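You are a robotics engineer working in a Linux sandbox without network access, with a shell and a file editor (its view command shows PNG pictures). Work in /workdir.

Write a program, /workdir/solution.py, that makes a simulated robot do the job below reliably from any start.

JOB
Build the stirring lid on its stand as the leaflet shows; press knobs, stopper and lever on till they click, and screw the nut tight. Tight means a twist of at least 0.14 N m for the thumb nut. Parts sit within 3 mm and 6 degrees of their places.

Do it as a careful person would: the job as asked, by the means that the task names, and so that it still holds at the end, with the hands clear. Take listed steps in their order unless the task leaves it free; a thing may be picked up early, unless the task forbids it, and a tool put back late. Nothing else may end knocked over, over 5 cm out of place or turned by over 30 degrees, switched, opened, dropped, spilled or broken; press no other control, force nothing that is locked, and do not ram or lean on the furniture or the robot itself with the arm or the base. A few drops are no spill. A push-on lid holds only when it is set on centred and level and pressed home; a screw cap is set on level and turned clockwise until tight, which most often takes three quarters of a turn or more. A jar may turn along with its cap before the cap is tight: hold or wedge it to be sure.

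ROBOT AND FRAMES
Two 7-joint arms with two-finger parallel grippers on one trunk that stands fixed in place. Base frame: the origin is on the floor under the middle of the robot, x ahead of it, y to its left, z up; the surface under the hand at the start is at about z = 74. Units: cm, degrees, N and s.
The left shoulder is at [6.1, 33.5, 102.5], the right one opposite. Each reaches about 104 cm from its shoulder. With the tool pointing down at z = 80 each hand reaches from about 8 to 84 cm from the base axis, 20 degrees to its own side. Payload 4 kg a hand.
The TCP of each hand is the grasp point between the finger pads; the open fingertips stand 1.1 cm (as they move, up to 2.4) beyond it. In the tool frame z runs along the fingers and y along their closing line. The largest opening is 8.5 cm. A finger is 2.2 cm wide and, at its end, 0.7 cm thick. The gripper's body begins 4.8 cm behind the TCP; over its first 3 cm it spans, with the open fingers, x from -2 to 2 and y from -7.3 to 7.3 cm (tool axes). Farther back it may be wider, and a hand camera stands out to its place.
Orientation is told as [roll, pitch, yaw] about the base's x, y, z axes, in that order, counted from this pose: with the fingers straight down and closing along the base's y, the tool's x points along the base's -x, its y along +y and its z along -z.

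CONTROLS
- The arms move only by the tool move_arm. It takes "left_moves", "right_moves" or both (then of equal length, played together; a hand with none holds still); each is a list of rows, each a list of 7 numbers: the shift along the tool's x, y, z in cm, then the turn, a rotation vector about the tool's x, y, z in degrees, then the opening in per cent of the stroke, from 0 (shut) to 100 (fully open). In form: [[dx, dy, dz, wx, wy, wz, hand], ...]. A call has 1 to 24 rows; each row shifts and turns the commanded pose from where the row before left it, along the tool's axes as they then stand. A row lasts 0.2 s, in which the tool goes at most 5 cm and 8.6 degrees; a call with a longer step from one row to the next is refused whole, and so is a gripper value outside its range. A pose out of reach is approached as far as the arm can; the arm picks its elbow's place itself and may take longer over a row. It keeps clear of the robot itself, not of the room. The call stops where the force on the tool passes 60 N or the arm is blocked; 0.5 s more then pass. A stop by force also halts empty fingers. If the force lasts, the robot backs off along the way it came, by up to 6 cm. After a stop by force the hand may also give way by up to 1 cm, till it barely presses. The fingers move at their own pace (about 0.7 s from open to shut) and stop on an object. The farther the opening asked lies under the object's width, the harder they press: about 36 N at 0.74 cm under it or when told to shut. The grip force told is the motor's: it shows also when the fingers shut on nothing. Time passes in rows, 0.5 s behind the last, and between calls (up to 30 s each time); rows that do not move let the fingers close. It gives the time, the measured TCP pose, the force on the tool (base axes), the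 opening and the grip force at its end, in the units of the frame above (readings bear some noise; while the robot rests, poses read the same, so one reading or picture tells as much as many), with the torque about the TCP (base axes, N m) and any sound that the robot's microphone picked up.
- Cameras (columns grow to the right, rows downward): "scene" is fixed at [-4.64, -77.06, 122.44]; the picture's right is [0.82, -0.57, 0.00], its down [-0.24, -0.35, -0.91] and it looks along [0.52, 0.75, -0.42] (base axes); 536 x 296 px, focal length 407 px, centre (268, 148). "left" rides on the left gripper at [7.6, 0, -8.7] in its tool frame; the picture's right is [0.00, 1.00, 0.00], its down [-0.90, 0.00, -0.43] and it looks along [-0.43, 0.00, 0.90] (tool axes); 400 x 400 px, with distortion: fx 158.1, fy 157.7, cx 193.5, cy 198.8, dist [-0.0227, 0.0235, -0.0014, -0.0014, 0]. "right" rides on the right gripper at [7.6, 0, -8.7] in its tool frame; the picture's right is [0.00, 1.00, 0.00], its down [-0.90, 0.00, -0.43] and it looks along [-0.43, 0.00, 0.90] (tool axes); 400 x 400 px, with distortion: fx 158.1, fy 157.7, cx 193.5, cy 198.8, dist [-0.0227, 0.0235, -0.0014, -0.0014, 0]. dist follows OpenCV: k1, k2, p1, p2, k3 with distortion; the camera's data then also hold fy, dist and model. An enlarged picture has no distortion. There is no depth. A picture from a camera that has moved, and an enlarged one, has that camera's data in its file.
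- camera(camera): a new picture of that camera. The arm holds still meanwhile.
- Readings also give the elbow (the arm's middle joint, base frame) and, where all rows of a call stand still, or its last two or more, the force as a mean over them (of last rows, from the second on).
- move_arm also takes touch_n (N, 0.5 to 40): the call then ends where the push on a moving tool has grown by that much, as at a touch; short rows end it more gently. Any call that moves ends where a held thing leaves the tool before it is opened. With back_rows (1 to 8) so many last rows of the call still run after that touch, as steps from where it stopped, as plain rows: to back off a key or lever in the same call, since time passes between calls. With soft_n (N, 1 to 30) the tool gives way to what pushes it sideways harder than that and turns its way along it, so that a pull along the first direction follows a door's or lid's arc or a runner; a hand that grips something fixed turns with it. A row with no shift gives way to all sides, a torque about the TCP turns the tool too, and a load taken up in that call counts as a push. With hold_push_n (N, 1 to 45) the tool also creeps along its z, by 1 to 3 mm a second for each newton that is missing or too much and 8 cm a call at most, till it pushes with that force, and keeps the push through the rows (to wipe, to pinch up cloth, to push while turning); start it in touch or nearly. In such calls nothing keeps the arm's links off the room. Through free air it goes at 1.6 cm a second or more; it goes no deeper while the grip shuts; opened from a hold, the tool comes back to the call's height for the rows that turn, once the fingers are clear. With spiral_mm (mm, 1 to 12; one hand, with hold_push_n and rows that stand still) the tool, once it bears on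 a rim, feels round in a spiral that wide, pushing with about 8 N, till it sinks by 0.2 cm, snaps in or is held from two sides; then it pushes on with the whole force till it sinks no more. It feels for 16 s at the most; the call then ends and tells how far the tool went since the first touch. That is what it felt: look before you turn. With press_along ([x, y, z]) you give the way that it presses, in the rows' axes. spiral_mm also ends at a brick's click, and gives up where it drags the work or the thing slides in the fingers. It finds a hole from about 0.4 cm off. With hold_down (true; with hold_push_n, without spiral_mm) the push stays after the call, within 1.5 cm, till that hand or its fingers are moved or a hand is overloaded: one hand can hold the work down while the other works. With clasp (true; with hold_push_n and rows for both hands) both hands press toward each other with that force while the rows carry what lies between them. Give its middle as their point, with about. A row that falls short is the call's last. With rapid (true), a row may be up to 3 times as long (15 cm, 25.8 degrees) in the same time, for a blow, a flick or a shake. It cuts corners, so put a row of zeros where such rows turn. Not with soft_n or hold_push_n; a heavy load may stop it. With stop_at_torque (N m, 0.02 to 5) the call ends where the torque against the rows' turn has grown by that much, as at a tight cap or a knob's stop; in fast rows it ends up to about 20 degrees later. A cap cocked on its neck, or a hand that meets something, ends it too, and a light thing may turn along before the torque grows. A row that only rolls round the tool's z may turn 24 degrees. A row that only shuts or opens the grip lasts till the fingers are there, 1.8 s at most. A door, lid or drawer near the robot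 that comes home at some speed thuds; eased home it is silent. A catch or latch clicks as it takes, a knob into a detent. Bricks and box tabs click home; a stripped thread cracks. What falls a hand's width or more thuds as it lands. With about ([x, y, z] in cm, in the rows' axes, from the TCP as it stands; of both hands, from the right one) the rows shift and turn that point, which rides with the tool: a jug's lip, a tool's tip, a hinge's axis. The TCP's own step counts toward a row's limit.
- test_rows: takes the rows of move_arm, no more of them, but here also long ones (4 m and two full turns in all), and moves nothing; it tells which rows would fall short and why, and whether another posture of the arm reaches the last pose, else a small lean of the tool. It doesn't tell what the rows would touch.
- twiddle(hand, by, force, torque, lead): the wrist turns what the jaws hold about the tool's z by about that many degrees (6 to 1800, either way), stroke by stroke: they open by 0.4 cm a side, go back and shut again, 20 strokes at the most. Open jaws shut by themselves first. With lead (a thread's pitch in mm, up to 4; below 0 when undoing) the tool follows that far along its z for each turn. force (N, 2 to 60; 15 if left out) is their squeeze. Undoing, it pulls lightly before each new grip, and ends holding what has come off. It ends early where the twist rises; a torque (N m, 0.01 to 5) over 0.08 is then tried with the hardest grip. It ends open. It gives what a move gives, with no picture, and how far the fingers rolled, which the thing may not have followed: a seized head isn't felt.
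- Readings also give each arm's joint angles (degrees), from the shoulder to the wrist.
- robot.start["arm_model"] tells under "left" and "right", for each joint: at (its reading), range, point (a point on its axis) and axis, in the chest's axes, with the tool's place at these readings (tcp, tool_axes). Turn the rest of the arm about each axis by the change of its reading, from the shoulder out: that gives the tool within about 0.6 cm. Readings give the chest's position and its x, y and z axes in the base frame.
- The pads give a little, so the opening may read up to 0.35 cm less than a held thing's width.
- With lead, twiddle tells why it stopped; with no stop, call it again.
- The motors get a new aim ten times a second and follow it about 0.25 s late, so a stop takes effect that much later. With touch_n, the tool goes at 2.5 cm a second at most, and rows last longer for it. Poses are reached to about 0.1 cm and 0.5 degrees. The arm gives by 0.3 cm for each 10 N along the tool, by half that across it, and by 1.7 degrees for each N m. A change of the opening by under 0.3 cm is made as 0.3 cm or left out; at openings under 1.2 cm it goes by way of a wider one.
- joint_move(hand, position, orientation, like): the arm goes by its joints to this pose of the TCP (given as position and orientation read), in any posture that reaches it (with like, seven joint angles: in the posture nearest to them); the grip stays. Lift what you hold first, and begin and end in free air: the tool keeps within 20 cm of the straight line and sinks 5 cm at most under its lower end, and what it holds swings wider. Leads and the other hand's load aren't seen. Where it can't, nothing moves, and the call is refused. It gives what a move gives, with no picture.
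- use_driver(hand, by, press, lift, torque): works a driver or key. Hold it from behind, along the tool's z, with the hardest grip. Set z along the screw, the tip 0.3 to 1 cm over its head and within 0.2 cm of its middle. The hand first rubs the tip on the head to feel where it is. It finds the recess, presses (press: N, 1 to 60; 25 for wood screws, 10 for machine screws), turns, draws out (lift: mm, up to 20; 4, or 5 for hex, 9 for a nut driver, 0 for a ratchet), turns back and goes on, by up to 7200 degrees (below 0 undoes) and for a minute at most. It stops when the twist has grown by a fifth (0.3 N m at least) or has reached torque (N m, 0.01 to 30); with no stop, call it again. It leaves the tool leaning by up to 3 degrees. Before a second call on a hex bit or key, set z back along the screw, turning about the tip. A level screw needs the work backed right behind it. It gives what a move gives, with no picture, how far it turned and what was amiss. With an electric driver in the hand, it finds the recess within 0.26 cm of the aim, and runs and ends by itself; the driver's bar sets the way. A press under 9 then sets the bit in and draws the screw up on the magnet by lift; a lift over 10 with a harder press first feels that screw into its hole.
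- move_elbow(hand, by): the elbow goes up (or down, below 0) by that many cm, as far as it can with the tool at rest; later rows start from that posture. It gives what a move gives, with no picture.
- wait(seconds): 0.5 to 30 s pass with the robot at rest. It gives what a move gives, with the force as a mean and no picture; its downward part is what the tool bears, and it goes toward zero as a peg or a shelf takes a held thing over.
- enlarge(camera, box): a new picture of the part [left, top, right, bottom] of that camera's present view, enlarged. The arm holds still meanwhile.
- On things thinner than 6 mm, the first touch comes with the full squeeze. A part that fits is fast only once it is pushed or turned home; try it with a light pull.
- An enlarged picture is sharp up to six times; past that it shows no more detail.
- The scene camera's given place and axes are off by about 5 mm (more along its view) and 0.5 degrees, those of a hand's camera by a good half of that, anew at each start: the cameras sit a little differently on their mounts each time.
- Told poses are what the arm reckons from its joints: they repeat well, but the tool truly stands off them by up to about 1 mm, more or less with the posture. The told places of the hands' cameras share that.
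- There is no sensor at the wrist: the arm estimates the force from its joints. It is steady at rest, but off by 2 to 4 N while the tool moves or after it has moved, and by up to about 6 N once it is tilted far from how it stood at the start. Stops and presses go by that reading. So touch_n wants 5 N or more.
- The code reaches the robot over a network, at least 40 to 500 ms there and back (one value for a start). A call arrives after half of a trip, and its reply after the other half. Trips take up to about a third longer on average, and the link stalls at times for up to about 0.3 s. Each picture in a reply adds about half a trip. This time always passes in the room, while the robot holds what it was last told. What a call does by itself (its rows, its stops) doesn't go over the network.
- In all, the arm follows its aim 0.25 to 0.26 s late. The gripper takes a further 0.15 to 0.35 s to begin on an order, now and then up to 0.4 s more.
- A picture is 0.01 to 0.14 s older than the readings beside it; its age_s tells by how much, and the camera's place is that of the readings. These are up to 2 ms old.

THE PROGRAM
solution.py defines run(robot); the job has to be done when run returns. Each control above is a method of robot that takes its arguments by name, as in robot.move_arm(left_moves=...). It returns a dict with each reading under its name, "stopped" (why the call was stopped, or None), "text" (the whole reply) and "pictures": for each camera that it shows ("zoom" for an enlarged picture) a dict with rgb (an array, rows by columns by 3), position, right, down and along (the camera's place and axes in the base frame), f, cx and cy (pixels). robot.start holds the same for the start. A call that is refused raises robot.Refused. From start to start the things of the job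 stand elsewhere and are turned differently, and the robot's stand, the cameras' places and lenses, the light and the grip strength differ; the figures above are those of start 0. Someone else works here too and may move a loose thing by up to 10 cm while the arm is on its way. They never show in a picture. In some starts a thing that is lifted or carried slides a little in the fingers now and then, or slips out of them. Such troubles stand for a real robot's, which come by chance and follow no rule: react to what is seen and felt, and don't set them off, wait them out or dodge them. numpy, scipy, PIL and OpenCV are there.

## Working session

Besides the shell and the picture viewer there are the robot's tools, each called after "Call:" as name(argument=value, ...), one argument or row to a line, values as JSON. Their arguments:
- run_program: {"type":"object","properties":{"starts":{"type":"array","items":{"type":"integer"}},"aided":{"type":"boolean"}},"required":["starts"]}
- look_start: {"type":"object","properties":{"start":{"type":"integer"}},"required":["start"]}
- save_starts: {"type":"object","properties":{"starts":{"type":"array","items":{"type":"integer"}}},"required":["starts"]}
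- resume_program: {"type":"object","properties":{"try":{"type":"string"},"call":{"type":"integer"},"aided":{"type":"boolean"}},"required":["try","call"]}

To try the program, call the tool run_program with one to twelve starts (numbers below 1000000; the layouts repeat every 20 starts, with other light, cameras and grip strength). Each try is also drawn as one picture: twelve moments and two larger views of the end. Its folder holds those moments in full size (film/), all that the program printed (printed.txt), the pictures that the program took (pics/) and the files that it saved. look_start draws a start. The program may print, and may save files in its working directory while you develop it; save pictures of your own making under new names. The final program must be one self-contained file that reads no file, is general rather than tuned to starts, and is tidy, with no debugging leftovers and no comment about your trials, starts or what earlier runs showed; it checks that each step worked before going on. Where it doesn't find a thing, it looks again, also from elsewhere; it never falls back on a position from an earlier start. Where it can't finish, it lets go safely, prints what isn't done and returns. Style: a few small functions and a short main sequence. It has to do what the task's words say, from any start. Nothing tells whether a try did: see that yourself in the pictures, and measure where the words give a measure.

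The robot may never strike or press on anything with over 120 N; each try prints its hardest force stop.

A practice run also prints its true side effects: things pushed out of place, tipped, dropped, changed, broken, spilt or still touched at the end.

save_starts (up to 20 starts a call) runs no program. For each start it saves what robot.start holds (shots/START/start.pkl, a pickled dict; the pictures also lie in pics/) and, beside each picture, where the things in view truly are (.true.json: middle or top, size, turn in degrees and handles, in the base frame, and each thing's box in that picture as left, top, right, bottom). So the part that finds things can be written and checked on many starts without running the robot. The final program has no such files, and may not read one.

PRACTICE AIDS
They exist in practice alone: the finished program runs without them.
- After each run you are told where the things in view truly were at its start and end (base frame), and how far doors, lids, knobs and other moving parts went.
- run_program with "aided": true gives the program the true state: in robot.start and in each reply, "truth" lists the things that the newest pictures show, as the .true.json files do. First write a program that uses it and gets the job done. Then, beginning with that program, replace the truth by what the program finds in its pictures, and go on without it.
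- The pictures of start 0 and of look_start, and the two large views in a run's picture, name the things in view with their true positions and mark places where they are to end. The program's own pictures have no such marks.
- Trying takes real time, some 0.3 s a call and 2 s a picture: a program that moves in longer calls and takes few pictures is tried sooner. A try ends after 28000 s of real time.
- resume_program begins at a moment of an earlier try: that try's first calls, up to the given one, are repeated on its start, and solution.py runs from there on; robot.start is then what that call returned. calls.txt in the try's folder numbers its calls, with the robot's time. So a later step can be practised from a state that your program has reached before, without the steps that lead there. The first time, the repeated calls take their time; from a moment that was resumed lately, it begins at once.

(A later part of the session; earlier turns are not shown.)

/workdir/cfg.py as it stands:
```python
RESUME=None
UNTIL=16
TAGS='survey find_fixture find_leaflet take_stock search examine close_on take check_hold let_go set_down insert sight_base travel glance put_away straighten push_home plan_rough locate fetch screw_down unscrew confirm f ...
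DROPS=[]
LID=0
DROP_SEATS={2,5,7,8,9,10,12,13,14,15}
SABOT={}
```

```bash
cd /workdir && ls -t runs | head -14; cat tl2.py; cat src/g_move.py
```

```text
064_start116
064_start117
064_start114
064_start109
064_start111
064_start115
064_start113
064_start118
064_start110
064_start112
063_start87
063_start84
063_start86
063_start88
import glob,json,os,dev,sys,numpy as np
C=dev.load();run=glob.glob('runs/'+sys.argv[1]+'*')[0];lo,hi=map(int,sys.argv[2:4])
calls=[l.split() for l in open(run+'/calls.txt')]
F=sorted(glob.glob(run+'/pics/*_zoom.json'),key=lambda f:int(os.path.basename(f).split('_')[0]));it=iter(F);prev=None;t0=0;line=''
for c in calls:
    n,t=int(c[0]),float(c[1])
    if c[3]=='enlarge':
        f=next(it)
        if lo<=n<=hi:
            d=json.load(open(f));T=C.frame(d['right'],d['down'],d['along'],d['position'])@C.inverse(C.CAMERA)
            if prev is None or C.distance(T,prev)>.05: print(line,'|',n,'p'+os.path.basename(f)[:-10],T[:3,3].round(1),'t%.0f'%C.angle(T[:3,2],-C.Z))
            line='';prev=T
    elif lo<=n<=hi: line+=' %s%.1f'%(c[3][0],t-t0)
    t0=t


# ------------------------------------------------------------------------------------ moving about

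TOOL_TURNS = np.array([turn(Z, yaw) @ turn(Y, pitch) @ DOWN
                       for yaw in range(0, 360, 15) for pitch in (0, -15, 15, -30, 30)])
# Ways out of a pose: how far the hand rises, and what share of its lean it gives up as it draws away from the trunk.
EXITS = [*itertools.product((0, 1.5, 3, 5, 8, 11, 15, 20, 26), [0]), *itertools.product((3, 8), (0.4, 0.8))]


class Bench:
    """The two arms, and what is known of the things on the table."""

    def __init__(self, robot):
        readings = dict(robot.start)
        self.arms = [Arm(robot, side, readings) for side in ("left", "right")]
        self.table, self.unseen = 74.0, 15.0
        self.things, self.reliefs = [], {}

    def seat_pose(self, seat):
        return self.one(seat.base).pose @ seat.pose

    def all(self, kind):
        return [thing for thing in self.things if thing.kind is kind]

    def one(self, kind):
        return self.all(kind)[0]

    def around(self, *without):
        return [thing for thing in self.things if thing.pose is not None and thing not in without]

    def loose(self):
        return [thing for thing in self.around() if thing.kind not in FIXTURES and not thing.fitted]

    def blockers(self, *without):
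        held = [(arm.held.shape, arm.pose @ arm.hold) for arm in self.arms if arm.held and arm.held not in without]
        return [(thing.shape, thing.pose) for thing in self.around(*without)] + held

    def relief(self, *without):
        """The heights of all but some things; until the parts are known, room is kept for the tallest."""
        things = self.around(*without)
        key = (self.table + self.unseen, *[thing.pose.tobytes() for thing in things])
        if key not in self.reliefs:
            self.reliefs = {key: Relief(things, key[0])}
        return self.reliefs[key]

    def headroom(self, arm, tools):
        """How far the hand and its load stay over everything, at each of some poses."""
        points = [*hand_points(round(arm.width, 1))]
        if arm.held:
            points.append(apply(arm.hold, arm.held.shape.corners[::3]))
        return self.relief().gaps(np.asarray(tools), np.vstack(points), Relief.LOOSE)


def raised(pose, height):
    return shift(z=height) @ pose


def park(bench, arm):
    """Brings a hand high up on its own side; tells if it is there."""
    home = shift(38, 46 * arm.outward, bench.table + 38)
    for _ in range(3):
        if distance(arm.pose, home) > 3:
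            poses = [home @ turn(Z, yaw) @ DOWN for yaw in range(0, 360, 20)]
            go(bench, arm, min(filter(arm.posture, poses), key=lambda pose: arm.posture(pose)[1]))
    return distance(arm.pose, home) <= 3


def gets_to(bench, arm, goal):
    """Brings a hand to a pose, with the other one out of the way; tells if it got there."""
    if not park(bench, bench.arms[arm is bench.arms[0]]):
        return False
    if go(bench, arm, goal) or (park(bench, arm) and go(bench, arm, goal)):
        return True
    arm.shunned.append(goal)
    return False


def travel(bench, arm, goal):
    if not gets_to(bench, arm, goal):
        raise Trouble("the hand does not get to a pose")


def exits(bench, arm, pose):
    """Yields the poses over a pose that a hand can reach and in which it is clear of everything, each with its cost."""
    lean = difference(pose, about(pose[:3, 3], swing(pose[:3, 2], -Z)) @ pose)
    for lift, share in EXITS:
        way = [shift(5 * share * done, 0, lift * done) @ stepped(pose, share * done * lean)
               for done in np.linspace(0, 1, 8 if share else 2)]
        room = bench.headroom(arm, way)
        if room[-1] > 1.2 and room.min() >= min(room[0], 1.0) and (not lift or arm.posture(way[-1])):
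            yield lift + 60 * share + 20 * sum(not arm.posture(between) for between in way[1:-1]), way[-1]


def go(bench, arm, goal, straight=False):
    """Rises as far as the way needs, crosses over, and comes straight down on the goal; tells if it got there."""
    final = arm.posture(goal)
    if final is None:
        return False
    cross = cross_straight if straight or abs(final[0] - arm.reading("joint angles")).max() < 35 else cross_by_joints
    ways = itertools.product(exits(bench, arm, arm.pose), exits(bench, arm, goal))
    for (_, up), (_, over) in sorted(ways, key=lambda way: way[0][0] + way[1][0]):
        if cross(bench, arm, up, over, goal):
            miss = difference(arm.pose, goal)
            return np.linalg.norm(miss[:3]) < 0.5 and np.linalg.norm(miss[3:]) < 3
    return False


def cross_straight(bench, arm, up, over, goal):
    """Goes up, over and down to a goal in straight lines; tells whether that way was clear."""
    way = difference(up, over)
    if bench.headroom(arm, [stepped(up, way * share) for share in np.linspace(0, 1, 30)]).min() < 1.0:
        return False
    arm.move(*[corner for corner, end in ((up, arm.pose), (over, goal)) if distance(corner, end) > 0.2], goal)
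    return True


def cross_by_joints(bench, arm, up, over, goal):
    """Goes up, swings over by the joints in short stages, and comes down; tells whether that way was clear."""
    first, last = arm.kinematics.follow(arm.reading("joint angles"), up), arm.posture(over)[0]
    room = bench.headroom(arm, [arm.kinematics.pose(joints) for joints in np.linspace(first, last, 40)])
    if room.min() < 1.0 or room[8:-8].min() < 2.0:
        return False
    if distance(arm.pose, up) > 0.2:
        arm.move(up)
    first = arm.reading("joint angles")
    stages = int((abs(last - first) / [45, 45, 45, 45, 45, 45, 110]).max()) + 1
    try:
        for joints in np.linspace(first, last, stages + 1)[1:-1]:
            arm.swing_to(arm.kinematics.pose(joints), joints)
        arm.swing_to(over, last)
        arm.move(goal)
    except Refusal:
        go(bench, arm, goal, straight=True)
    return True


def viewpoint(bench, arm, target, direction, span, yaw=None):
    """The handiest clear pose in which the camera looks at a target from a direction, or None."""
    direction = unit(np.array(direction, float))
    sights = -direction @ TOOL_TURNS[:, :3, :3]
    ahead, aside = np.degrees([np.arctan2(-sights[:, 0], sights[:, 2]), np.arcsin(sights[:, 1])])
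    options = []
    for tool in TOOL_TURNS[(ahead > -10) & (ahead < 27) & (abs(aside) < 35)]:
        turning = difference(arm.pose, tool)[3:] if yaw is None else wrapped(heading(-tool[:3, 0]) - yaw)
        for extra in (0, 3, 6, 10):
            pose = placed(tool, target + (span + extra) * direction - tool[:3, :3] @ CAMERA[:3, 3])
            options.append((np.linalg.norm(turning) / 50 + angle(tool[:3, 2], -Z) / 25 + extra / 3, pose))
    best = np.inf, None
    for cost, pose in sorted(options, key=lambda option: option[0]):
        posture = cost < best[0] and bench.headroom(arm, [pose])[0] > 1.5 and arm.posture(pose)
        if posture and cost + posture[1] < best[0]:
            best = cost + posture[1], pose
    return best[1]


def look_from(bench, arm, target, radius, directions, span):
    """Pictures of a target from those of the directions that the hand can take."""
    views = []
    for direction in directions:
        pose = viewpoint(bench, arm, target, direction, span)
        if pose is not None and gets_to(bench, arm, pose):
            views.append(arm.look(target, radius))
    return views
```

```bash
cd /workdir && cat src/d_arm.py; sed -n 1,210p src/e_parts.py
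```

```text
# ------------------------------------------------------------------------------------------- arms

STROKE = 8.5
DOWN = np.diag([-1.0, 1.0, -1.0, 1.0])
CAMERA = frame(Y, [-0.9026, 0, -0.4304], [-0.4304, 0, 0.9026], [7.6, 0, -8.7])


class Kinematics:
    """Postures of a seven-joint arm, from the robot's own model of it."""

    def __init__(self, model, chest, outward):
        self.points = np.array(model["point"]) + chest
        self.axes = np.array(model["axis"])
        self.at = np.array(model["at"])
        self.range = np.array(model["range"])
        self.tool = frame(*model["tool_axes"], np.array(model["tcp"]) + chest)
        self.outward = outward
        straight = self.links(np.zeros(7))
        axes = np.array([link[:3, :3] @ axis for link, axis in zip(straight, self.axes)])
        self.signs = np.sign(np.where(np.arange(7) % 2, axes[:, 1], axes[:, 2]))
        self.straight_tool = (straight[-1] @ self.tool)[:3, :3]
        self.shoulder = np.r_[self.points[0, :2], self.points[1, 2]]
        ends = [self.shoulder, self.points[3], self.points[5], self.tool[:3, 3]]
        self.lengths = np.linalg.norm(np.diff(ends, axis=0), axis=1)

    def links(self, joints):
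        turns = map(turn, unit(self.axes), joints - self.at)
        return list(itertools.accumulate(map(about, self.points, turns), np.matmul))

    def pose(self, joints):
        return self.links(joints)[-1] @ self.tool

    def follow(self, joints, tool):
        """The posture that an arm comes to when it goes from some joint angles straight to a pose."""
        for _ in range(4):
            now = self.pose(joints)
            rates = np.column_stack([difference(now, self.pose(joints + way)) for way in np.eye(7)])
            joints = joints + np.linalg.lstsq(rates, difference(now, tool), rcond=0.01)[0]
        return joints

    def postures(self, tool):
        """The elbow-up postures that reach a pose, and how awkward each is."""
        upper, fore, hand = self.lengths
        wrist = tool[:3, 3] - hand * tool[:3, 2]
        span = np.linalg.norm(wrist - self.shoulder)
        crowded = np.linalg.norm(wrist - [self.shoulder * [1, -1, 1], [-3, 0, 112]], axis=1).min() < 15
        if crowded or not (1.0 + abs(upper - fore) < span < upper + fore - 1.5 and -25 < wrist[1] * self.outward < 52):
            return np.zeros((0, 7)), np.zeros(0)
        along = unit(wrist - self.shoulder)
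        side = unit(np.cross(Z, along))
        share = (span ** 2 + upper ** 2 - fore ** 2) / (2 * span)
        swivel = np.arange(-30.0, 51.0, 5.0)
        out = (np.outer(np.cos(np.radians(swivel)), np.cross(along, side))
               + np.outer(np.sin(np.radians(swivel)), side * self.outward))
        elbow = share * along + np.sqrt(upper ** 2 - share ** 2) * out
        z = unit(elbow)
        y = unit(np.cross(z, span * along - elbow))
        arm = np.stack([np.cross(y, z), y, z], axis=2)
        bend = angle(elbow[0], span * along - elbow[0])
        hand = (arm @ turn(Y, bend)[:3, :3]).transpose(0, 2, 1) @ tool[:3, :3] @ self.straight_tool.T
        joints = self.signs * np.column_stack([euler_zyz(arm), np.full(len(z), bend), euler_zyz(hand)])
        room = np.minimum(joints - self.range[:, 0], self.range[:, 1] - joints)
        room = np.column_stack([room + [0, 0, 0, 3, 0, 0, 0], abs(joints[:, 5]) - 8])
        cost = (np.clip(1 - room / 25, 0, None) ** 2).sum(axis=1) * 3 + ((swivel - 5) / 40) ** 2
        sideways = (self.shoulder + elbow)[:, 1] * self.outward
        good = (room.min(axis=1) > 7) & (sideways < 50) & (sideways > -8)
        return joints[good], cost[good]


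def euler_zyz(turns):
    return np.degrees(np.column_stack([np.arctan2(turns[:, 1, 2], turns[:, 0, 2]),
                                       np.arccos(np.clip(turns[:, 2, 2], -1, 1)),
                                       np.arctan2(turns[:, 2, 1], -turns[:, 2, 0])]))


class Arm:
    """One arm with its gripper and its camera.

    `mount`, `skew` and `balance` correct the camera's told place, the hand's told axes and the colours.
    `held` is the thing in the fingers and `hold` its pose in the tool frame; `shunned` are poses that did not work.
    """

    def __init__(self, robot, side, readings):
        self.robot, self.side, self.readings = robot, side, readings
        self.outward = 1 if side == "left" else -1
        self.kinematics = Kinematics(robot.start["arm_model"][side], robot.start["chest position"], self.outward)
        self.opening = STROKE
        self.mount, self.skew, self.balance = IDENTITY, IDENTITY, np.ones(3)
        self.held, self.hold, self.gripped = None, None, 0.0
        self.clicks, self.shunned = 0, []

    def reading(self, name):
        return np.array(self.readings[f"{self.side}_{name}"])

    @property
    def told(self):
        tool = np.eye(4)
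        tool[:3, :3] = Rotation.from_euler("xyz", self.reading("orientation"), degrees=True).as_matrix()
        return placed(tool @ DOWN, self.reading("position"))

    @property
    def pose(self):
        return self.told @ self.skew

    @property
    def width(self):
        return float(self.reading("gripper_width"))

    def call(self, name, **arguments):
        """Uses one of the robot's controls, and takes note of the readings, of clicks and of a slip."""
        try:
            reply = getattr(self.robot, name)(**arguments)
        except self.robot.Refused as refusal:
            raise Refusal(f"the robot refused a move: {refusal}") from None
        self.readings.update(reply)
        self.clicks += "snap" in reply["text"]
        if self.held and "left the tool" in (reply["stopped"] or ""):
            raise Trouble(f"the {self.held.kind.name} slipped in the fingers")
        return reply

    def lost_hold(self):
        return self.width < self.gripped - 0.5 or self.reading("grasp_force") < 0.5

    def release(self):
        """Notes that the part in the fingers stays where it now is."""
        if self.held:
            self.held.pose, self.held = self.pose @ self.hold, None

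    def rows(self, steps, **options):
        """Plays steps of the tool; gives the last reply."""
        rows = [[*map(float, step), 100 * self.opening / STROKE] for step in steps]
        for first in range(0, len(rows), 24):
            reply = self.call("move_arm", **{f"{self.side}_moves": rows[first:first + 24]}, **options)
            if reply["stopped"]:
                break
        return reply

    def move(self, *goals, pace=4.0, **options):
        """Goes in straight lines, at most `pace` cm a row, and comes to rest at each goal."""
        steps, now = [], self.told
        for goal in goals:
            start, whole = now, difference(now, goal @ inverse(self.skew))
            count = int(max(np.linalg.norm(whole[:3]) / pace, np.linalg.norm(whole[3:]) / 8.0)) + 1
            for done in range(1, count + 1):
                after = stepped(start, whole * done / count)
                steps.append(difference(now, after))
                now = after
            steps.append(np.zeros(6))
        return self.rows(steps, **options)

    def grip(self, opening):
        self.opening = float(np.clip(opening, 0, STROKE))
        return self.rows([np.zeros(6)])

    def posture(self, tool):
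        """The best posture for a pose and its cost, or None if the pose is out of reach or shunned."""
        joints, cost = self.kinematics.postures(tool)
        failed = any(distance(tool, pose) < 4 and abs(tool - pose)[:3, :3].max() < 0.3 for pose in self.shunned)
        if failed or not len(joints):
            return None
        cost = cost + (((joints - self.reading("joint angles")) / 200) ** 2).sum(axis=1)
        return joints[cost.argmin()], cost.min()

    def swing_to(self, tool, joints):
        angles = Rotation.from_matrix((tool @ DOWN)[:3, :3]).as_euler("xyz", degrees=True)
        return self.call("joint_move", hand=self.side, position=tool[:3, 3].tolist(),
                         orientation=angles.tolist(), like=joints.tolist())

    def look(self, point, radius):
        """An enlarged picture of what lies within the radius of a point."""
        seen = apply(inverse(self.told @ CAMERA @ self.mount), point)
        slope = seen[:2] / seen[2]
        half = np.clip(158 * radius / seen[2] * np.sqrt(1 + slope @ slope), 33, 199)
        middle = np.clip([193.5, 198.8] + 158 * slope, half, 400 - half)
        return View(self.picture(*(middle - half), *(middle + half)), self)

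    def panorama(self):
        """One sharp picture of all that lies ahead of the fingers, put together from enlarged ones."""
        whole, focal, centre = np.zeros((800, 1160, 3), np.uint8), 495.0, np.array([580.0, 600.0])
        for left, top in itertools.product((0, 128, 256), (0, 128)):
            tile = self.picture(left, top, left + 136, top + 136)
            zoom = focal / tile["f"]
            onto = np.column_stack([zoom * np.eye(2), centre - zoom * np.array([tile["cx"], tile["cy"]])])
            cv2.warpAffine(tile["rgb"], onto, whole.shape[1::-1], whole, borderMode=cv2.BORDER_TRANSPARENT)
        return View({**tile, "rgb": whole, "f": focal, "cx": centre[0], "cy": centre[1]}, self)

    def picture(self, *box):
        return self.call("enlarge", camera=self.side, box=[int(round(edge)) for edge in box])["pictures"]["zoom"]


# ------------------------------------------------------------------------------------------ parts

class Kind:
    """What is known of a sort of thing: its shape, its symmetry, how it may lie and where to hold it.

    A grip is (middle, closing axis, width, half sizes of the touched patch); the first is the best.
    `rests` are the tilts in which it lies on a flat top, upright first; `leans` are others it may have.
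    `stands` are the tilts in which the hand may set it down.
    `hole` says that only a blind hole in its underside tells its two ends apart.
    `contrast` is how well its colour stands out from the table's.
    """

    def __init__(self, name, shape, spins=1, flips=False, rests=(), leans=(), stands=(), grips=(), hole=False,
                 contrast=1.0):
        self.name, self.shape, self.grips, self.hole, self.contrast = name, shape, grips, hole, contrast
        self.round = spins > 4
        self.rests, self.leans = [np.eye(4), *rests], list(leans)
        self.stands = stands or self.rests
        self.flip = shift(z=shape.corners[:, 2].max() + shape.corners[:, 2].min()) @ turn(X, 180)
        self.symmetries = np.array([turn(Z, 360 * spin / spins) @ flip for spin in range(spins)
                                    for flip in [np.eye(4), self.flip][:1 + flips]])

    def nearest(self, pose, other):
        """Of all poses that look like one pose, that which is turned least from another."""
        alike = pose @ self.symmetries
        pose = alike[(alike[:, :3, :3] * other[:3, :3]).sum(axis=(1, 2)).argmax()]
        return pose @ turn(Z, difference(pose, other)[5] * self.round)


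def turned(name, pieces, width, band, flips=False, hole=False, **looks):
    """A round part, held by a band of its side or from end to end."""
    shape = Shape(pieces, 0.1, **looks)
    height, (low, high) = 2 * shape.middle[2], band
    return Kind(name, shape, 24, flips, hole=hole, rests=[turn(Y, tilt) for tilt in (90, 180)[:2 - flips]],
                leans=[turn(Y, tilt) for tilt in (45, 135)[:2 - flips]],
                stands=[turn(Y, tilt) for tilt in ((0, 15, 30, 90) if width > 0.85 * height else (0, 90))],
                grips=[((0, 0, (low + high) / 2), Y, width, (0, 0, (high - low) / 2)),
                       ((0, 0, height / 2), Z, height, (width / 4, width / 4, 0))])


def pin(colour, radius, bottom, top, at=(0, 0)):
    return lathe(colour, (radius, bottom), (radius, top - 0.12), (radius - 0.08, top), at=at, sides=16)


def radial_grips(heights, width, half, yaws=range(0, 180, 30)):
    return [((0, 0, height), turn(Z, yaw)[:3, 1], width, (0, 0, half)) for height in heights for yaw in yaws]


PAIR = (-1, 1)
SIDES = [turn(X, 90), turn(X, -90), turn(X, 180)]
KNOB_PINS = [(3.0, 3.8), (-3.0, 3.8), (-3.0, -3.8), (3.0, -3.8)]
PADDLE_HOLDER = (7.7, -4.97)
LEVER_REST = (8.46, -4.5, 2.4)

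STAND = Kind("stand", Shape([
    block("slate", (-7.24, 9.72), (-6.98, 6.98), (0, 1.0), 0.06), *hoop("white", 5.02, 5.75, 8.13, 8.15),
    *[block("yellow", (6.3, 7.28), (1.24 * side, 1.8 * side), (8.15, 8.9)) for side in PAIR],
    block("", (6.3, 7.28), (-1.8, 1.8), (1.0, 8.15)), rod("", 1.0, 1.0, 2.9, sides=12),
    *[block("", (2.3 * side, 3.3 * side), (-0.8, 0.8), (1.0, 4.2)) for side in PAIR],
    *[rod("", 0.3, 1.0, 7.6, (3.8 * x, 3.8 * y), 8) for x in PAIR for y in PAIR]], 0.4, creases=False))
SMALL_BOARD = Kind("board of small parts", Shape([
    block("wood", (-10.95, 10.95), (-10.95, 10.95), (0, 1.2), 0.05), rod("dark", 0.75, 1.2, 1.95, (3.46, -7.8), 16),
    *[rod("", 0.25, 1.2, 2.05, (-7.53, y), 12) for y in (-7.8, -2.6, 2.6, 7.8)],
    rod("", 0.36, 1.2, 2.4, (-2.03, 2.6), 12), rod("", 0.26, 1.2, 2.25, (-2.03, -2.6), 12),
    block("", (1.96, 4.96), (7.2, 8.4), (1.2, 1.9)), block("", (7.77, 9.15), (-5, -4), (1.2, 2.4))],
    0.5, creases=False))
LARGE_BOARD = Kind("board of large parts", Shape([
    block("wood", (-12.7, 12.7), (-11.45, 11.45), (0, 1.2), 0.05), rod("dark", 0.88, 1.2, 3.25, PADDLE_HOLDER, 16),
    *[block("", (5.0, 10.4), (y - 0.3, y + 0.3), (1.2, 2.0)) for y in (3.45, 8.25)]], 0.5, creases=False))
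LEAFLET = Kind("leaflet", Shape([block("white", (0, 0.3), (-21.3, 21.3), (z, z + 2)).moved(turn(Y, 29))
                                 for z in range(0, 34, 2)], 1.5, creases=False))

PADDLE = Kind("paddle", Shape([
    block("steel", (-3.58, 3.58), (-0.15, 0.15), (2.35, 5.2), 0.05), rod("steel", 0.6, 2.4, 5.7, sides=16),
    lathe("steel", (0.4, 12.6), (0.4, 13.3), (0.3, 13.5), sides=16), rod("", 0.39, 0, 12.7, sides=16)],
    0.15, sheen=0.3), spins=2, contrast=0.6,
    rests=[turn(X, 91.5) @ turn(Z, roll) for roll in (7, -7)] + [turn(Y, 111.4)],
    leans=[turn(X, 100) @ turn(Z, roll) for roll in (45, -45)],
    stands=[turn(X, 90) @ turn(Z, roll) for roll in (0, 20, -20)] + [turn(Y, 105) @ turn(Z, 20)],
    grips=radial_grips([11.6], 0.8, 1.5) + radial_grips([7.8, 0.9], 0.8, 0.8, range(0, 180, 10)))
LID = Kind("lid", Shape([
    rod("white", 5.9, 0.7, 1.3, sides=48), block("white", (5.7, 11.2), (-1.1, 1.1), (0.8, 1.8), 0.1),
    rod("white", 1.1, 1.2, 2.1), rod("white", 0.7, 1.2, 2.1, (0, 3.6), 24), rod("", 4.95, 0, 0.7),
    *[pin("white", 0.3, 1.2, 2.3, at) for at in KNOB_PINS], pin("white", 0.35, 1.2, 2.5, (4.6, 0)),
    pin("white", 0.25, 1.7, 2.8, (9.2, 0)), block("dark", (-5.2, -3.2), (-1, 1), (1.89, 1.9)),
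    block("", (-5.7, -2.5), (-1.5, 1.5), (1.2, 1.5)),
    *[block("", (-5.75, -2.45), (1.5 * side, 1.78 * side), (1.2, 2.3)) for side in PAIR],
    *[block("", (1.55 * side - 4.1, 1.75 * side - 4.1), (-1.4, 1.4), (1.2, 2.1)) for side in PAIR]], 0.2),
    grips=radial_grips([1.7], 2.2, 0.4) + [((9.8, 0, 1.3), Y, 2.2, (1.0, 0, 0.4))])
KNOB = turned("knob", [lathe("blue", (0.79, 0.53), (0.79, 1.73), (0.58, 1.95)), rod("blue", 0.755, 0, 0.7)],
              1.5, (0.2, 1.75), hole=True)
STOPPER = turned("stopper", [lathe("white", (0.655, 0.75), (0.655, 2.07), (0.53, 2.18)),
                             lathe("white", (0.29, 0), (0.38, 0.16), (0.38, 0.75))], 1.3, (0.8, 2.05))
SHUTTER = Kind("shutter", Shape([
    block("dark", (-1.5, 1.5), (-1.4, 1.4), (0, 0.3)), block("dark", (-0.83, 0.83), (-0.58, 0.58), (0.2, 1.6)),
    pin("dark", 0.24, 1.5, 2.5)], 0.12), spins=2, rests=[turn(X, 117), turn(Y, 113)], leans=[turn(X, 60), turn(Y, 60)],
    stands=[IDENTITY, turn(X, 35), turn(Y, 35), turn(X, 117), turn(Y, 113)],
    grips=[((0, 0, 1.0), Y, 1.2, (0.8, 0, 0.55)), ((0, 0, 1.0), X, 1.7, (0, 0.55, 0.55)),
           ((0, 0, 0.15), Y, 2.8, (1.2, 0, 0.15)), ((0, 0, 0.15), X, 3.0, (0, 1.2, 0.15))])
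SHORT_SPRING = turned("short spring", [rod("gold coil", 0.46, 0.02, 1.13)], 1.0, (0.05, 1.1), flips=True, creases=False)
LEVER = Kind("lever", Shape([
    rod("red", 0.8, 0, 2.2), pin("red", 0.245, 2.1, 3.0), block("red", (0.5, 2.37), (-0.69, 0.69), (1.21, 2.08), 0.06),
    block("red", (2.25, 5.78), (-0.88, 0.88), (1.84, 2.38), 0.06)], 0.15),
    rests=[turn(Y, 20.3), *SIDES[:2]], leans=SIDES[2:], stands=[turn(Y, 10), *SIDES[:2]],
    grips=[((0, 0, 1.2), Y, 1.6, (0, 0, 0.95)), ((2.5, 0, 1.8), X, 6.6, (0, 0.3, 0.5)),
           ((4.8, 0, 2.1), Y, 1.75, (0.9, 0, 0.27))])
SEAL = turned("seal", [rod("orange", 0.96, 0, 0.8)], 1.9, (0, 0.8), flips=True)
LONG_SPRING = turned("long spring", [rod("steel coil", 0.64, 0.08, 1.72), rod("", 0.1, 0, 1.8, sides=4)],
                     1.4, (0.1, 1.7), flips=True, creases=False)
LINK = Kind("link frame", Shape([
    *[rod("yellow", 0.66, 0, 0.7, (4.35 * end, 0), 24) for end in PAIR],
    *[beam("yellow", (3.95 * x, 0.41 * y), (2.2 * x, 1.9 * y), 0.38, 0, 0.68) for x in PAIR for y in PAIR],
    *[beam("yellow", (-2.2, 1.9 * y), (2.2, 1.9 * y), 0.38, 0, 0.68) for y in PAIR]], 0.25),
    spins=2, flips=True, leans=[turn(X, 40), SIDES[0]],
    grips=[((x, 0, 0.35), Y, 4.2, (0.8 if x else 1.5, 0, 0.35)) for x in (0, 1.4)]
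    + [((0.7, 1.9, 0.35), Y, 0.4, (1.0, 0, 0.35)), ((4.5, 0, 0.35), Y, 1.3, (0.3, 0, 0.35))])
WASHER = turned("washer", [rod("brass", 1.06, 0, 0.4)], 2.1, (0, 0.4), flips=True, sheen=0.55)
BAR = Kind("drive bar", Shape([
    rod("green", 0.9, 0, 1.0), block("green", (-2.96, 2.96), (-0.37, 0.37), (0.01, 0.99))], 0.15),
    spins=2, flips=True, leans=SIDES[:1], stands=[IDENTITY, turn(X, 40)],
    grips=[((0, 0, 0.5), Y, 1.8, (0, 0, 0.5)), ((0, 0, 0.5), X, 6.0, (0, 0.35, 0.45))])
NUT = turned("thumb nut", [lathe("dark", (1.19, 0), (1.22, 1.5), (0.85, 1.68))], 2.4, (0.1, 1.5), hole=True, sheen=0.55)

FIXTURES = [STAND, SMALL_BOARD, LARGE_BOARD, LEAFLET]
LOW_PARTS = [SHUTTER, SHORT_SPRING, WASHER, BAR]
PLAINEST_FIRST = [LID, LINK, PADDLE, LEVER, BAR, KNOB, SEAL, WASHER, SHUTTER, NUT, STOPPER, LONG_SPRING, SHORT_SPRING]

# The leaflet's steps in their order: a part, what it goes on, its pose there, how far it slides down to it,
# whether it clicks, and which part that lies loose it covers.
Seat = collections.namedtuple("Seat", "kind base pose lead click covers", defaults=[False, None])
SEATS = [
    Seat(PADDLE, STAND, shift(z=1.0), 1.9),
    Seat(LID, STAND, shift(z=7.48), 7.0),
    *[Seat(KNOB, LID, shift(*at, 1.3), 1.0, click=True) for at in KNOB_PINS],
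    Seat(STOPPER, LID, shift(0, 3.6, 1.35), 0.75, click=True),
    Seat(SHUTTER, LID, shift(-4.1, 0, 1.9), 0.4),
    Seat(SHORT_SPRING, LID, shift(9.2, 0, 1.8), 1.0),
    Seat(LEVER, LID, shift(4.6, 0, 1.3), 1.2, click=True, covers=SHORT_SPRING),
    Seat(SEAL, LID, shift(z=2.1), 4.9),
    Seat(LONG_SPRING, LID, shift(z=2.9), 4.1),
    Seat(LINK, LID, shift(0.25, 0, 3.5), 0.9, covers=SHUTTER),
    Seat(WASHER, LID, shift(z=4.7), 2.3),
    Seat(BAR, LID, shift(z=5.1), 1.9),
    Seat(NUT, LID, shift(z=6.1), 0.9)]
SEAT_OF = {seat.kind: seat for seat in SEATS}


class Thing:
    """A thing on the table and where it was last seen."""

    def __init__(self, kind, pose=None):
        self.kind, self.shape, self.pose = kind, kind.shape, pose
        self.fitted = False

    @property
    def middle(self):
        return apply(self.pose, self.shape.middle)


def hand_boxes(width):
    """Boxes round the gripper in the tool frame: the fingertips, the knuckles, and all that is behind them."""
    half, tip = width / 2, fingertip(width)
    tips = [((-1.1, half, tip - 3.75), (1.1, half + 0.68, tip)),
            ((-0.8, half, tip - 3.75), (0.8, half + 1.35, tip - 0.45))]
    knuckles = [((-1.95, half + 0.3, tip - 7.0), (1.95, half + 3.3, tip - 3.7))]
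    rest = [((-2.0, 0, -10.0), (2.0, 7.3, -4.5)), ((-5.2, 0, -13.0), (3.8, 3.8, -7.9)),
            ((3.8, 0, -11.7), (10.2, 2.0, -7.9)), ((-4.5, 0, -17.0), (8.3, 4.5, -13.0)),
            ((-4.7, 0, -37.0), (4.7, 4.7, -17.0))]
    return np.array(tips), np.array(knuckles), np.array(rest)


@functools.cache
def hand_points(width, sparsest=2.2):
    """Points over the surfaces of the fingertips, of the knuckles and of the rest of the hand."""
    def cover(boxes, spacing):
        found = []
        for low, high in boxes:
            axes = [np.linspace(a, b, int((b - a) / spacing) + 2) for a, b in zip(low, high)]
            grid = np.stack(np.meshgrid(*axes), axis=-1).reshape(-1, 3)
            found.append(grid[((grid == low) | (grid == high)).any(axis=1)])
        return np.vstack(found + [points * [1, -1, 1] for points in found])

    return [cover(boxes, spacing) for boxes, spacing in zip(hand_boxes(width), (0.45, 0.9, sparsest))]


class Relief:
    """How high things stand over each spot of the table, as they are and widened by three margins."""

    CORNER, CELL, SIZE = np.array([5.0, -90.0]), 0.1, (1900, 950)
    EXACT, TIGHT, EASY, LOOSE = range(4)

    def __init__(self, things, table):
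        self.table, exact = table, np.full(self.SIZE, table, np.float32)
        pieces = [apply(thing.pose, piece.corners) for thing in things for piece in thing.shape.pieces]
        for corners in sorted(pieces, key=lambda corners: corners[:, 2].max()):
            cells = (16 * (corners[:, :2] - self.CORNER) / self.CELL).astype(np.int32)
            cv2.fillConvexPoly(exact, cv2.convexHull(cells), float(corners[:, 2].max()), cv2.LINE_4, 4)
        self.maps = [exact, *[cv2.dilate(exact, margin) for margin in (disc(3), disc(9), np.ones((23, 23)))]]

    def height(self, points, margin):
        cells = np.rint((points[..., :2] - self.CORNER) / self.CELL).astype(int)
        rows, columns = np.clip(cells[..., 1], 0, self.SIZE[0] - 1), np.clip(cells[..., 0], 0, self.SIZE[1] - 1)
        return self.maps[margin][rows, columns]

    def gaps(self, tools, points, margin):
        """For each pose of the tool, how far the lowest of its points is above what lies under it."""
        spread = points @ tools[:, :3, :3].transpose(0, 2, 1) + tools[:, None, :3, 3]
        return (spread[..., 2] - self.height(spread, margin)).min(axis=1)
```

```bash
cd /workdir && python3 tl2.py 064_start116 700 790 2>&1 | cut -c1-200; sed -n '735,760p' runs/064_start116/calls.txt | cut -c1-260; cat runs/064_start116/printed.txt; ls runs/064_start116 runs/064_start116/film; cat pv.py
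```

```text
 | 700 p761 [42.7 -0.1 89.6] t0
 m1.7 | 702 p763 [42.7 -0.2 87.6] t0
 m1.1 m2.5 m1.2 m1.2 m1.7 | 709 p770 [42.8 -0.1 90. ] t0
 j2.6 j2.3 m1.0 j2.5 j2.4 m1.0 | 717 p778 [49.9 -3.9 83.3] t15
 j2.7 m1.0 | 720 p781 [ 43.5 -12.6  85.3] t0
 m1.8 | 722 p783 [ 51.7 -23.3  84.9] t0
 j3.5 m1.0 j2.7 j2.4 m1.1 | 728 p789 [46.5  3.6 90.3] t0
 m1.7 | 730 p791 [36.1 -7.4 90.6] t0
 j3.0 m1.0 | 733 p794 [ 36.8 -11.7  88.7] t15
 m2.8 j2.6 j2.1 m1.8 j2.8 j2.7 j2.6 m1.1 | 742 p804 [ 47.2 -19.3  81.3] t60
 m1.2 m3.0 m1.7 m1.7 | 747 p809 [ 47.1 -19.4  80.9] t60
 j3.1 j2.7 j2.9 m2.2 m1.9 m1.7 j3.2 j3.1 m1.0 j5.3 j5.3 j5.3 m1.0 | 761 p823 [ 40.4  25.  105.4] t0
 j2.5 m1.1 | 769 p831 [ 40.3  41.  105.3] t0
 m2.6 j4.7 j4.6 j4.6 m1.0 | 780 p843 [40.3 -7.  95.2] t0
 m1.9 | 787 p850 [ 40.4 -23.1  95.3] t0
735 1160.4 s joint_move
736 1162.5 s joint_move
737 1164.3 s move_arm
738 1167.1 s joint_move
739 1169.8 s joint_move
740 1172.4 s joint_move
741 1173.5 s move_arm
742 1173.6 s enlarge
743 1174.8 s move_arm
744 1177.8 s move_arm
745 1179.5 s move_arm
746 1181.2 s move_arm
747 1181.3 s enlarge
748 1184.4 s joint_move
749 1187.1 s joint_move
750 1190.0 s joint_move
751 1192.2 s move_arm
752 1194.1 s move_arm
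753 1195.8 s move_arm
754 1199.0 s joint_move
755 1202.1 s joint_move
756 1203.1 s move_arm
757 1208.4 s joint_move
758 1213.7 s joint_move
759 1219.0 s joint_move
760 1220.0 s move_arm
Trying again, as the lever slipped in the fingers.
Trying again, as the lever is not to be seen.
Trying again, as the lever is not to be seen.
Trying again, as the lever is not to be seen.
Trying again, as the lever is not to be seen.
Trying again, as the lever is not to be seen.
Trying again, as the lever is not to be seen.
Trying again, as the lever is not to be seen.
Stopped, as the lever does not get to its place. Not fitted: lever, seal, long spring, link frame, washer, drive bar, thumb nut.
runs/064_start116:
calls.txt
film
film.png
pics
printed.txt
solution.py

runs/064_start116/film:
00_0s.png
01_51s.png
02_145s.png
03_232s.png
04_360s.png
05_558s.png
06_854s.png
07_1050s.png
08_1291s.png
09_1590s.png
10_2175s.png
11_2536s.png
"""pv.py RUN lo hi [cols]: zoom pictures of a run with tool poses"""
import glob,json,os,cv2,dev,sys,numpy as np
C=dev.load();run=glob.glob('runs/'+sys.argv[1]+'*')[0];lo,hi=map(int,sys.argv[2:4]);ims=[]
for k in range(lo,hi+1):
    f=f'{run}/pics/{k:03d}_zoom.png'
    if os.path.exists(f):
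        im=cv2.resize(cv2.imread(f)[...,::-1],(300,300));cv2.putText(im,str(k),(3,15),0,.5,(255,0,255),1);ims.append(im)
        c=json.load(open(f[:-3]+'json'));T=C.frame(c['right'],c['down'],c['along'],c['position'])@C.inverse(C.CAMERA)
        print(k,'cam',np.round(c['position'],1),'tcp',T[:3,3].round(1),'z',T[:3,2].round(2),'tilt %.0f'%C.angle(T[:3,2],-C.Z))
dev.sheet(ims,int((sys.argv+[5])[4]))
```

```bash
cd /workdir && python3 pv.py 064_start116 789 809 4
```

```text
789 cam [41.2  9.  99. ] tcp [46.5  3.6 90.3] z [-0. -0. -1.] tilt 0
791 cam [34.1 -0.1 99.4] tcp [36.1 -7.4 90.6] z [ 0.  0. -1.] tilt 0
794 cam [41.2 -9.2 99. ] tcp [ 36.8 -11.7  88.7] z [ 0.22  0.13 -0.97] tilt 15
804 cam [ 44.8 -22.2  92.2] tcp [ 47.2 -19.3  81.3] z [ 0.48  0.72 -0.5 ] tilt 60
809 cam [ 44.8 -22.3  91.8] tcp [ 47.1 -19.4  80.9] z [ 0.48  0.72 -0.5 ] tilt 60
```

View /workdir/v/a.png

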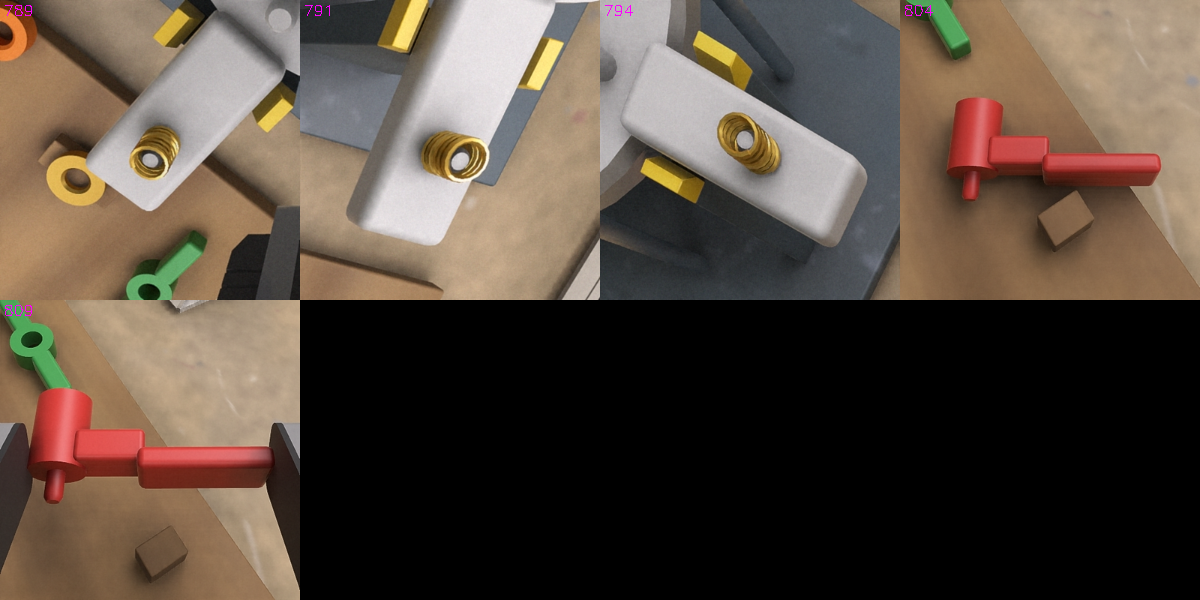

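```bash
cd /workdir && cat tplan.py; echo ------; cat tw.py; echo -----; cat dev_run.py | head -80; ls *.pkl runs/*/state* 2>/dev/null | tail -30; ls shots | head -30
```

```text
"""offline: can every part be taken from any fallen pose? tplan.py run kinds [n] [where]"""
import dev,pano,sys,numpy as np,time,pickle,glob,types
C=dev.load();np.set_printoptions(precision=1,suppress=True)
def light(run,state):
    run=glob.glob('/workdir/runs/'+run)[0];D=pickle.load(open(f'{run}/state_{state}.pkl','rb'));K=dev.kinds(C)
    st=pickle.load(open('/workdir/shots/0/start.pkl','rb'));st={**st,**D['readings'],**D['model']}
    b=C.Bench(types.SimpleNamespace(start=st));b.table=D['table'];b.unseen=0.
    for n,d in D['things']: t=C.Thing(K[n]);vars(t).update(d);b.things.append(t)
    return b
def lay(b,t,tilt,yaw,xy):
    pose=C.turn(C.Z,yaw)@tilt;pose=C.placed(pose,np.r_[xy,100]-C.foot(t.shape,pose));P=C.apply(pose,np.vstack([t.shape.skin,t.shape.corners]))
    H=b.relief(t).height(P,0)
    if np.ptp(H)>.05: return None
    return C.raised(pose,H.max()-100)
TILTS={'paddle':[C.turn(C.X,91.5),C.turn(C.Y,111.4)],'drive bar':[np.eye(4),C.turn(C.X,90),C.turn(C.Y,10)@C.turn(C.X,90)],'link frame':[np.eye(4)],'lid':[np.eye(4)]}
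if __name__=='__main__':
  rng=np.random.default_rng(0);runs=[r[14:] for r in sorted(glob.glob('/workdir/runs/'+sys.argv[1]+'*'))];where=sys.argv[4] if len(sys.argv)>4 else 'table'
  for i in map(int,sys.argv[2].split(',')):
    seat=C.SEATS[i];k=seat.kind;tilts=TILTS.get(k.name,k.rests+k.leans*(k is C.LEVER))
    for j,tilt in enumerate(tilts):
        res=[];t0=time.time()
        while len(res)<int(sys.argv[3]):
            b=light(rng.choice(runs),i);t=next(t for t in b.all(k) if not t.fitted);s=b.one(C.STAND).pose[:2,3]
            xy=s+(rng.uniform([-22,-38],[8,38]) if where=='table' else rng.uniform(-5,5,2));yaw=rng.uniform(0,360)
            t.pose=lay(b,t,tilt,yaw,xy)
            if t.pose is None or (t.middle[2]>b.table+4)!=(where=='lid'): continue
            out=''
            for _ in range(6):
                if C.plan_seating(b,t,seat): out+='S';break
                p=C.plan_regrasp(b,t)
                if p: out+='g'
                else:
                    try: p=C.plan_rough(b,t);out+='r'
                    except C.Trouble: out+='!';break
                t.pose=p.end.part
                if k is C.LEVER and t.pose[2,2]>.9: t.pose=lay(b,t,k.rests[1],C.heading(t.pose[:3,0]),t.middle[:2])
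                elif t.pose[2,2]>.8: t.pose=lay(b,t,np.eye(4),C.heading(t.pose[:3,0]),t.middle[:2])
                if t.pose is None: t.pose=p.end.part
            res.append(out if out[-1]=='S' else '%s@%s,%d'%(out,(xy-s).round().astype(int),yaw))
        print(k.name,j,'t%d'%C.angle(tilt[:3,2],C.Z),*res,'%.0fs'%(time.time()-t0),flush=True)
------
import sys,glob,time,types,numpy as np,dev_run as D
C=D.C
class R:
    def __init__(s): s.start={};s.last={}
def show(tag,p,t,t0):
    if not p: return print(tag,None)
    tool=p.start.part@p.grasp;low=C.apply(tool,C.hand_points(2.1)[0])[:,2].min()-t.pose[2,3]
    print('  ',tag,D.desc(p),'low %.2f'%low,'%.1fs'%(time.time()-t0))
for path in sorted(glob.glob('runs/0[45]*/state_13.pkl')):
    if '047' in path: continue
    r=R();b=D.restore(r,path);t=b.one(C.WASHER);seat=C.SEATS[13];print(path[5:16],b.one(C.STAND).pose[:2,3])
    t0=time.time();p=C.plan_perch(b,t);show('perch',p,t,t0)
    t.pose=b.one(C.SMALL_BOARD).pose@C.shift(*C.LEVER_REST)@C.shift(*np.random.uniform(-.15,.15,2))
    t0=time.time();print(C.plan_perch(b,t),end='');show('seat',C.plan_seating(b,t,seat),t,t0)
-----
"""dev harness: traces, state snapshots; config in cfg.py (RESUME=(run, seat index), UNTIL)"""
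import dev,numpy as np,os,pickle,time,functools,traceback,cfg
C=dev.load();np.set_printoptions(precision=2,suppress=True,linewidth=200)
K=dev.kinds(C);SH={id(k.shape):n for n,k in K.items()};TN={getattr(C,v).name:k for k,v in dev.NAMES.items()}
def ps(T,shape=None):
    m=T[:3,3] if shape is None else C.apply(T,shape.middle)
    return '%s t%.1f y%.1f'%(m,C.angle(T[:3,2],C.Z),C.heading(T[:3,0]))
def desc(p):
    if not p: return None
    a,b=p.start.part@p.grasp,p.end.part@p.grasp
    return '%s %.1f w%.1f pick(%.1f tilt %.0f yaw %.0f o%.1f) place(%.1f tilt %.0f yaw %.0f o%.1f) end tilt %.0f'%(p.arm.side[0],p.cost,p.width,p.start.cost,C.angle(a[:3,2],-C.Z),C.heading(-a[:3,0]),p.start.opening,p.end.cost,C.angle(b[:3,2],-C.Z),C.heading(-b[:3,0]),p.end.opening,C.angle(p.end.part[:3,2],C.Z))
def save(b,r,name):
    D=dict(n=r.n,table=b.table,readings={k:v for k,v in b.arms[0].readings.items() if k.startswith(('left_','right_'))},model={k:r.start[k] for k in('arm_model','chest position')},
      arms=[{k:v for k,v in vars(a).items() if k in('opening','mount','skew','balance','shunned')} for a in b.arms],things=[(t.kind.name,{k:v for k,v in vars(t).items() if k not in('kind','shape')}) for t in b.things])
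    pickle.dump(D,open(f'state_{name}.pkl','wb'));print('STATE',name,'call',r.n,'cpu %.0f'%time.process_time(),file=r.log,flush=True)
def restore(r,path):
    D=pickle.load(open(path,'rb'));r.start={**r.start,**D['readings'],**D['model']};r.last.update(r.start);b=C.Bench(r);r.n=D['n'];b.table=D['table'];b.unseen=0.
    for a,d in zip(b.arms,D['arms']): vars(a).update(d)
    for n,d in D['things']: t=C.Thing(K[n]);vars(t).update(d);b.things.append(t)
    return b
FITS=[];C.ALWAYS=getattr(cfg,'ALWAYS',False)
def trace(r):
    stack=[];init=C.View.__init__
    def vinit(v,*a): init(v,*a);v.n=r.n
    C.View.__init__=vinit
    def true(name,m):
        T=[t for t in r.last.get('truth') or [] if t['name']==TN.get(name)]
        if not T: return ''
        t=min(T,key=lambda t:np.linalg.norm(t['centre']-m));return 'ERR %s true t%d y%d'%(m-t['centre'],t['tilt'],t['yaw'])
    def wrap(name,show=None):
        f=getattr(C,name,None)
        if f is None: return
        def g(*a,**k):
            stack.append(name);old=r.tag
            if not show: r.tag=name
            try: out=f(*a,**k)
            except C.Trouble as e:
                if not getattr(e,'told',0): print('   TROUBLE',name,e,file=r.log,flush=True);e.told=1
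                raise
            finally: stack.pop();r.tag=old
            if show:
                s=show(out,*a,**k)
                if s is not None: print('  ',name,s,file=r.log,flush=True)
            return out
        setattr(C,name,g)
    def sfit(out,shape,pose,views,*a,**k):
        if {'recognise','find_fixture','find_leaflet','take_stock','refit','restock','seen_in_hand'}&set(stack) or stack[-1:]==['straighten']: return None
        n=SH.get(id(shape),'?');m=C.apply(out[0],shape.middle)
        FITS.append(dict(name=n,stack=list(stack),pose=pose,views=[v.n for v in views],args=a,reach=k.get('reach'),out=out,blockers=[(SH[id(s)],p) for s,p in k.get('blockers',())],truth=[t for t in r.last.get('truth') or [] if t['name']==TN.get(n)]))
        if k.get('reach')==.1: return 'stay %.2f'%out[1]
        return '%s %.2f %s moved %s %s'%(n,out[1],ps(out[0],shape),m-C.apply(pose,shape.middle),true(n,m))
    def shand(out,kind,pose,view):
        m=C.apply(out,kind.shape.middle);n=kind.name
        FITS.append(dict(name=n,stack=['check_hold'],pose=pose,views=[view.n],reach=.1,out=(out,0),truth=[t for t in r.last.get('truth') or [] if t['name']==TN.get(n)]))
        return '%s %s moved %s %s'%(n,ps(out,kind.shape),m-C.apply(pose,kind.shape.middle),true(n,m))
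    wrap('seen_in_hand',shand);wrap('fit',sfit);wrap('refit',sfit)
    wrap('recognise',lambda out,kind,*a,**k:None if out[1]<.25 and 'survey' in stack else '%s %.2f %s %s'%(kind.name,out[1],ps(out[0],kind.shape),true(kind.name,C.apply(out[0],kind.shape.middle))))
    wrap('plan_move',lambda out,*a,**k:desc(out));wrap('fit_mount',lambda out,*a,**k:'%.2f'%out);wrap('lower',lambda out,*a,**k:'%.2f'%out);wrap('hole_shows',lambda out,*a,**k:'%.2f'%out)
    for n in cfg.TAGS: wrap(n)
    go=C.go
    def go2(b,a,goal,straight=False):  # GOTRACE
        j0=a.reading('joint angles');fin=a.posture(goal);out=go(b,a,goal,straight)
        if not out: print('   GOFAIL',a.side,'goal',goal[:3,3],'tilt %.0f yaw %.0f'%(C.angle(goal[:3,2],-C.Z),C.heading(-goal[:3,0])),'miss',C.difference(a.pose,goal),'want',fin and fin[0],'from',j0,'now',a.reading('joint angles'),file=r.log,flush=True)
        if not out and getattr(cfg,'STOP_GOFAIL',0): S.append(1)
        if len(S)>=getattr(cfg,'STOP_GOFAIL',99): raise KeyError('stop')
        return out
    S=[];C.go=go2
    call=C.Arm.call;was={}
    def g(a,name,**k):
        out=call(a,name,**k)
        if not a.held or name=='twiddle': was.pop(a.side,None)
        elif out.get('truth'):
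            m=C.apply(a.pose@a.hold,a.held.shape.middle);T=[t for t in out['truth'] if t['name']==TN[a.held.kind.name]]
            if not T: return out
            t=min(T,key=lambda t:np.linalg.norm(t['centre']-m));p=C.apply(C.inverse(a.pose),t['centre']);tilt=t['tilt']-C.angle((a.pose@a.hold)[:3,2],C.Z)
            q=was.setdefault(a.side,(p,tilt))
            if np.linalg.norm(p-q[0])>.2 or abs(tilt-q[1])>3.5:
                print('   SLIDE',a.held.kind.name,'tool',p-q[0],'world',a.pose[:3,:3]@(p-q[0]),'tilt %.0f true t%d y%d w%.2f'%(tilt-q[1],t['tilt'],t['yaw'],a.width),file=r.log,flush=True);was[a.side]=(p,tilt)
        return out
    C.Arm.call=g
runs/062_start93/state_12.pkl
runs/062_start93/state_13.pkl
runs/062_start93/state_14.pkl
runs/062_start93/state_15.pkl
runs/062_start93/state_16.pkl
runs/062_start93/state_2.pkl
runs/062_start93/state_3.pkl
runs/062_start93/state_4.pkl
runs/062_start93/state_5.pkl
runs/062_start93/state_6.pkl
runs/062_start93/state_7.pkl
runs/062_start93/state_8.pkl
runs/062_start93/state_9.pkl
runs/062_start97/state_0.pkl
runs/062_start97/state_1.pkl
runs/062_start97/state_10.pkl
runs/062_start97/state_11.pkl
runs/062_start97/state_12.pkl
runs/062_start97/state_13.pkl
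runs/062_start97/state_14.pkl
runs/062_start97/state_15.pkl
runs/062_start97/state_16.pkl
runs/062_start97/state_2.pkl
runs/062_start97/state_3.pkl
runs/062_start97/state_4.pkl
runs/062_start97/state_5.pkl
runs/062_start97/state_6.pkl
runs/062_start97/state_7.pkl
runs/062_start97/state_8.pkl
runs/062_start97/state_9.pkl
0
1
10
11
12
13
14
15
16
17
18
19
2
3
4
5
6
7
8
9
```

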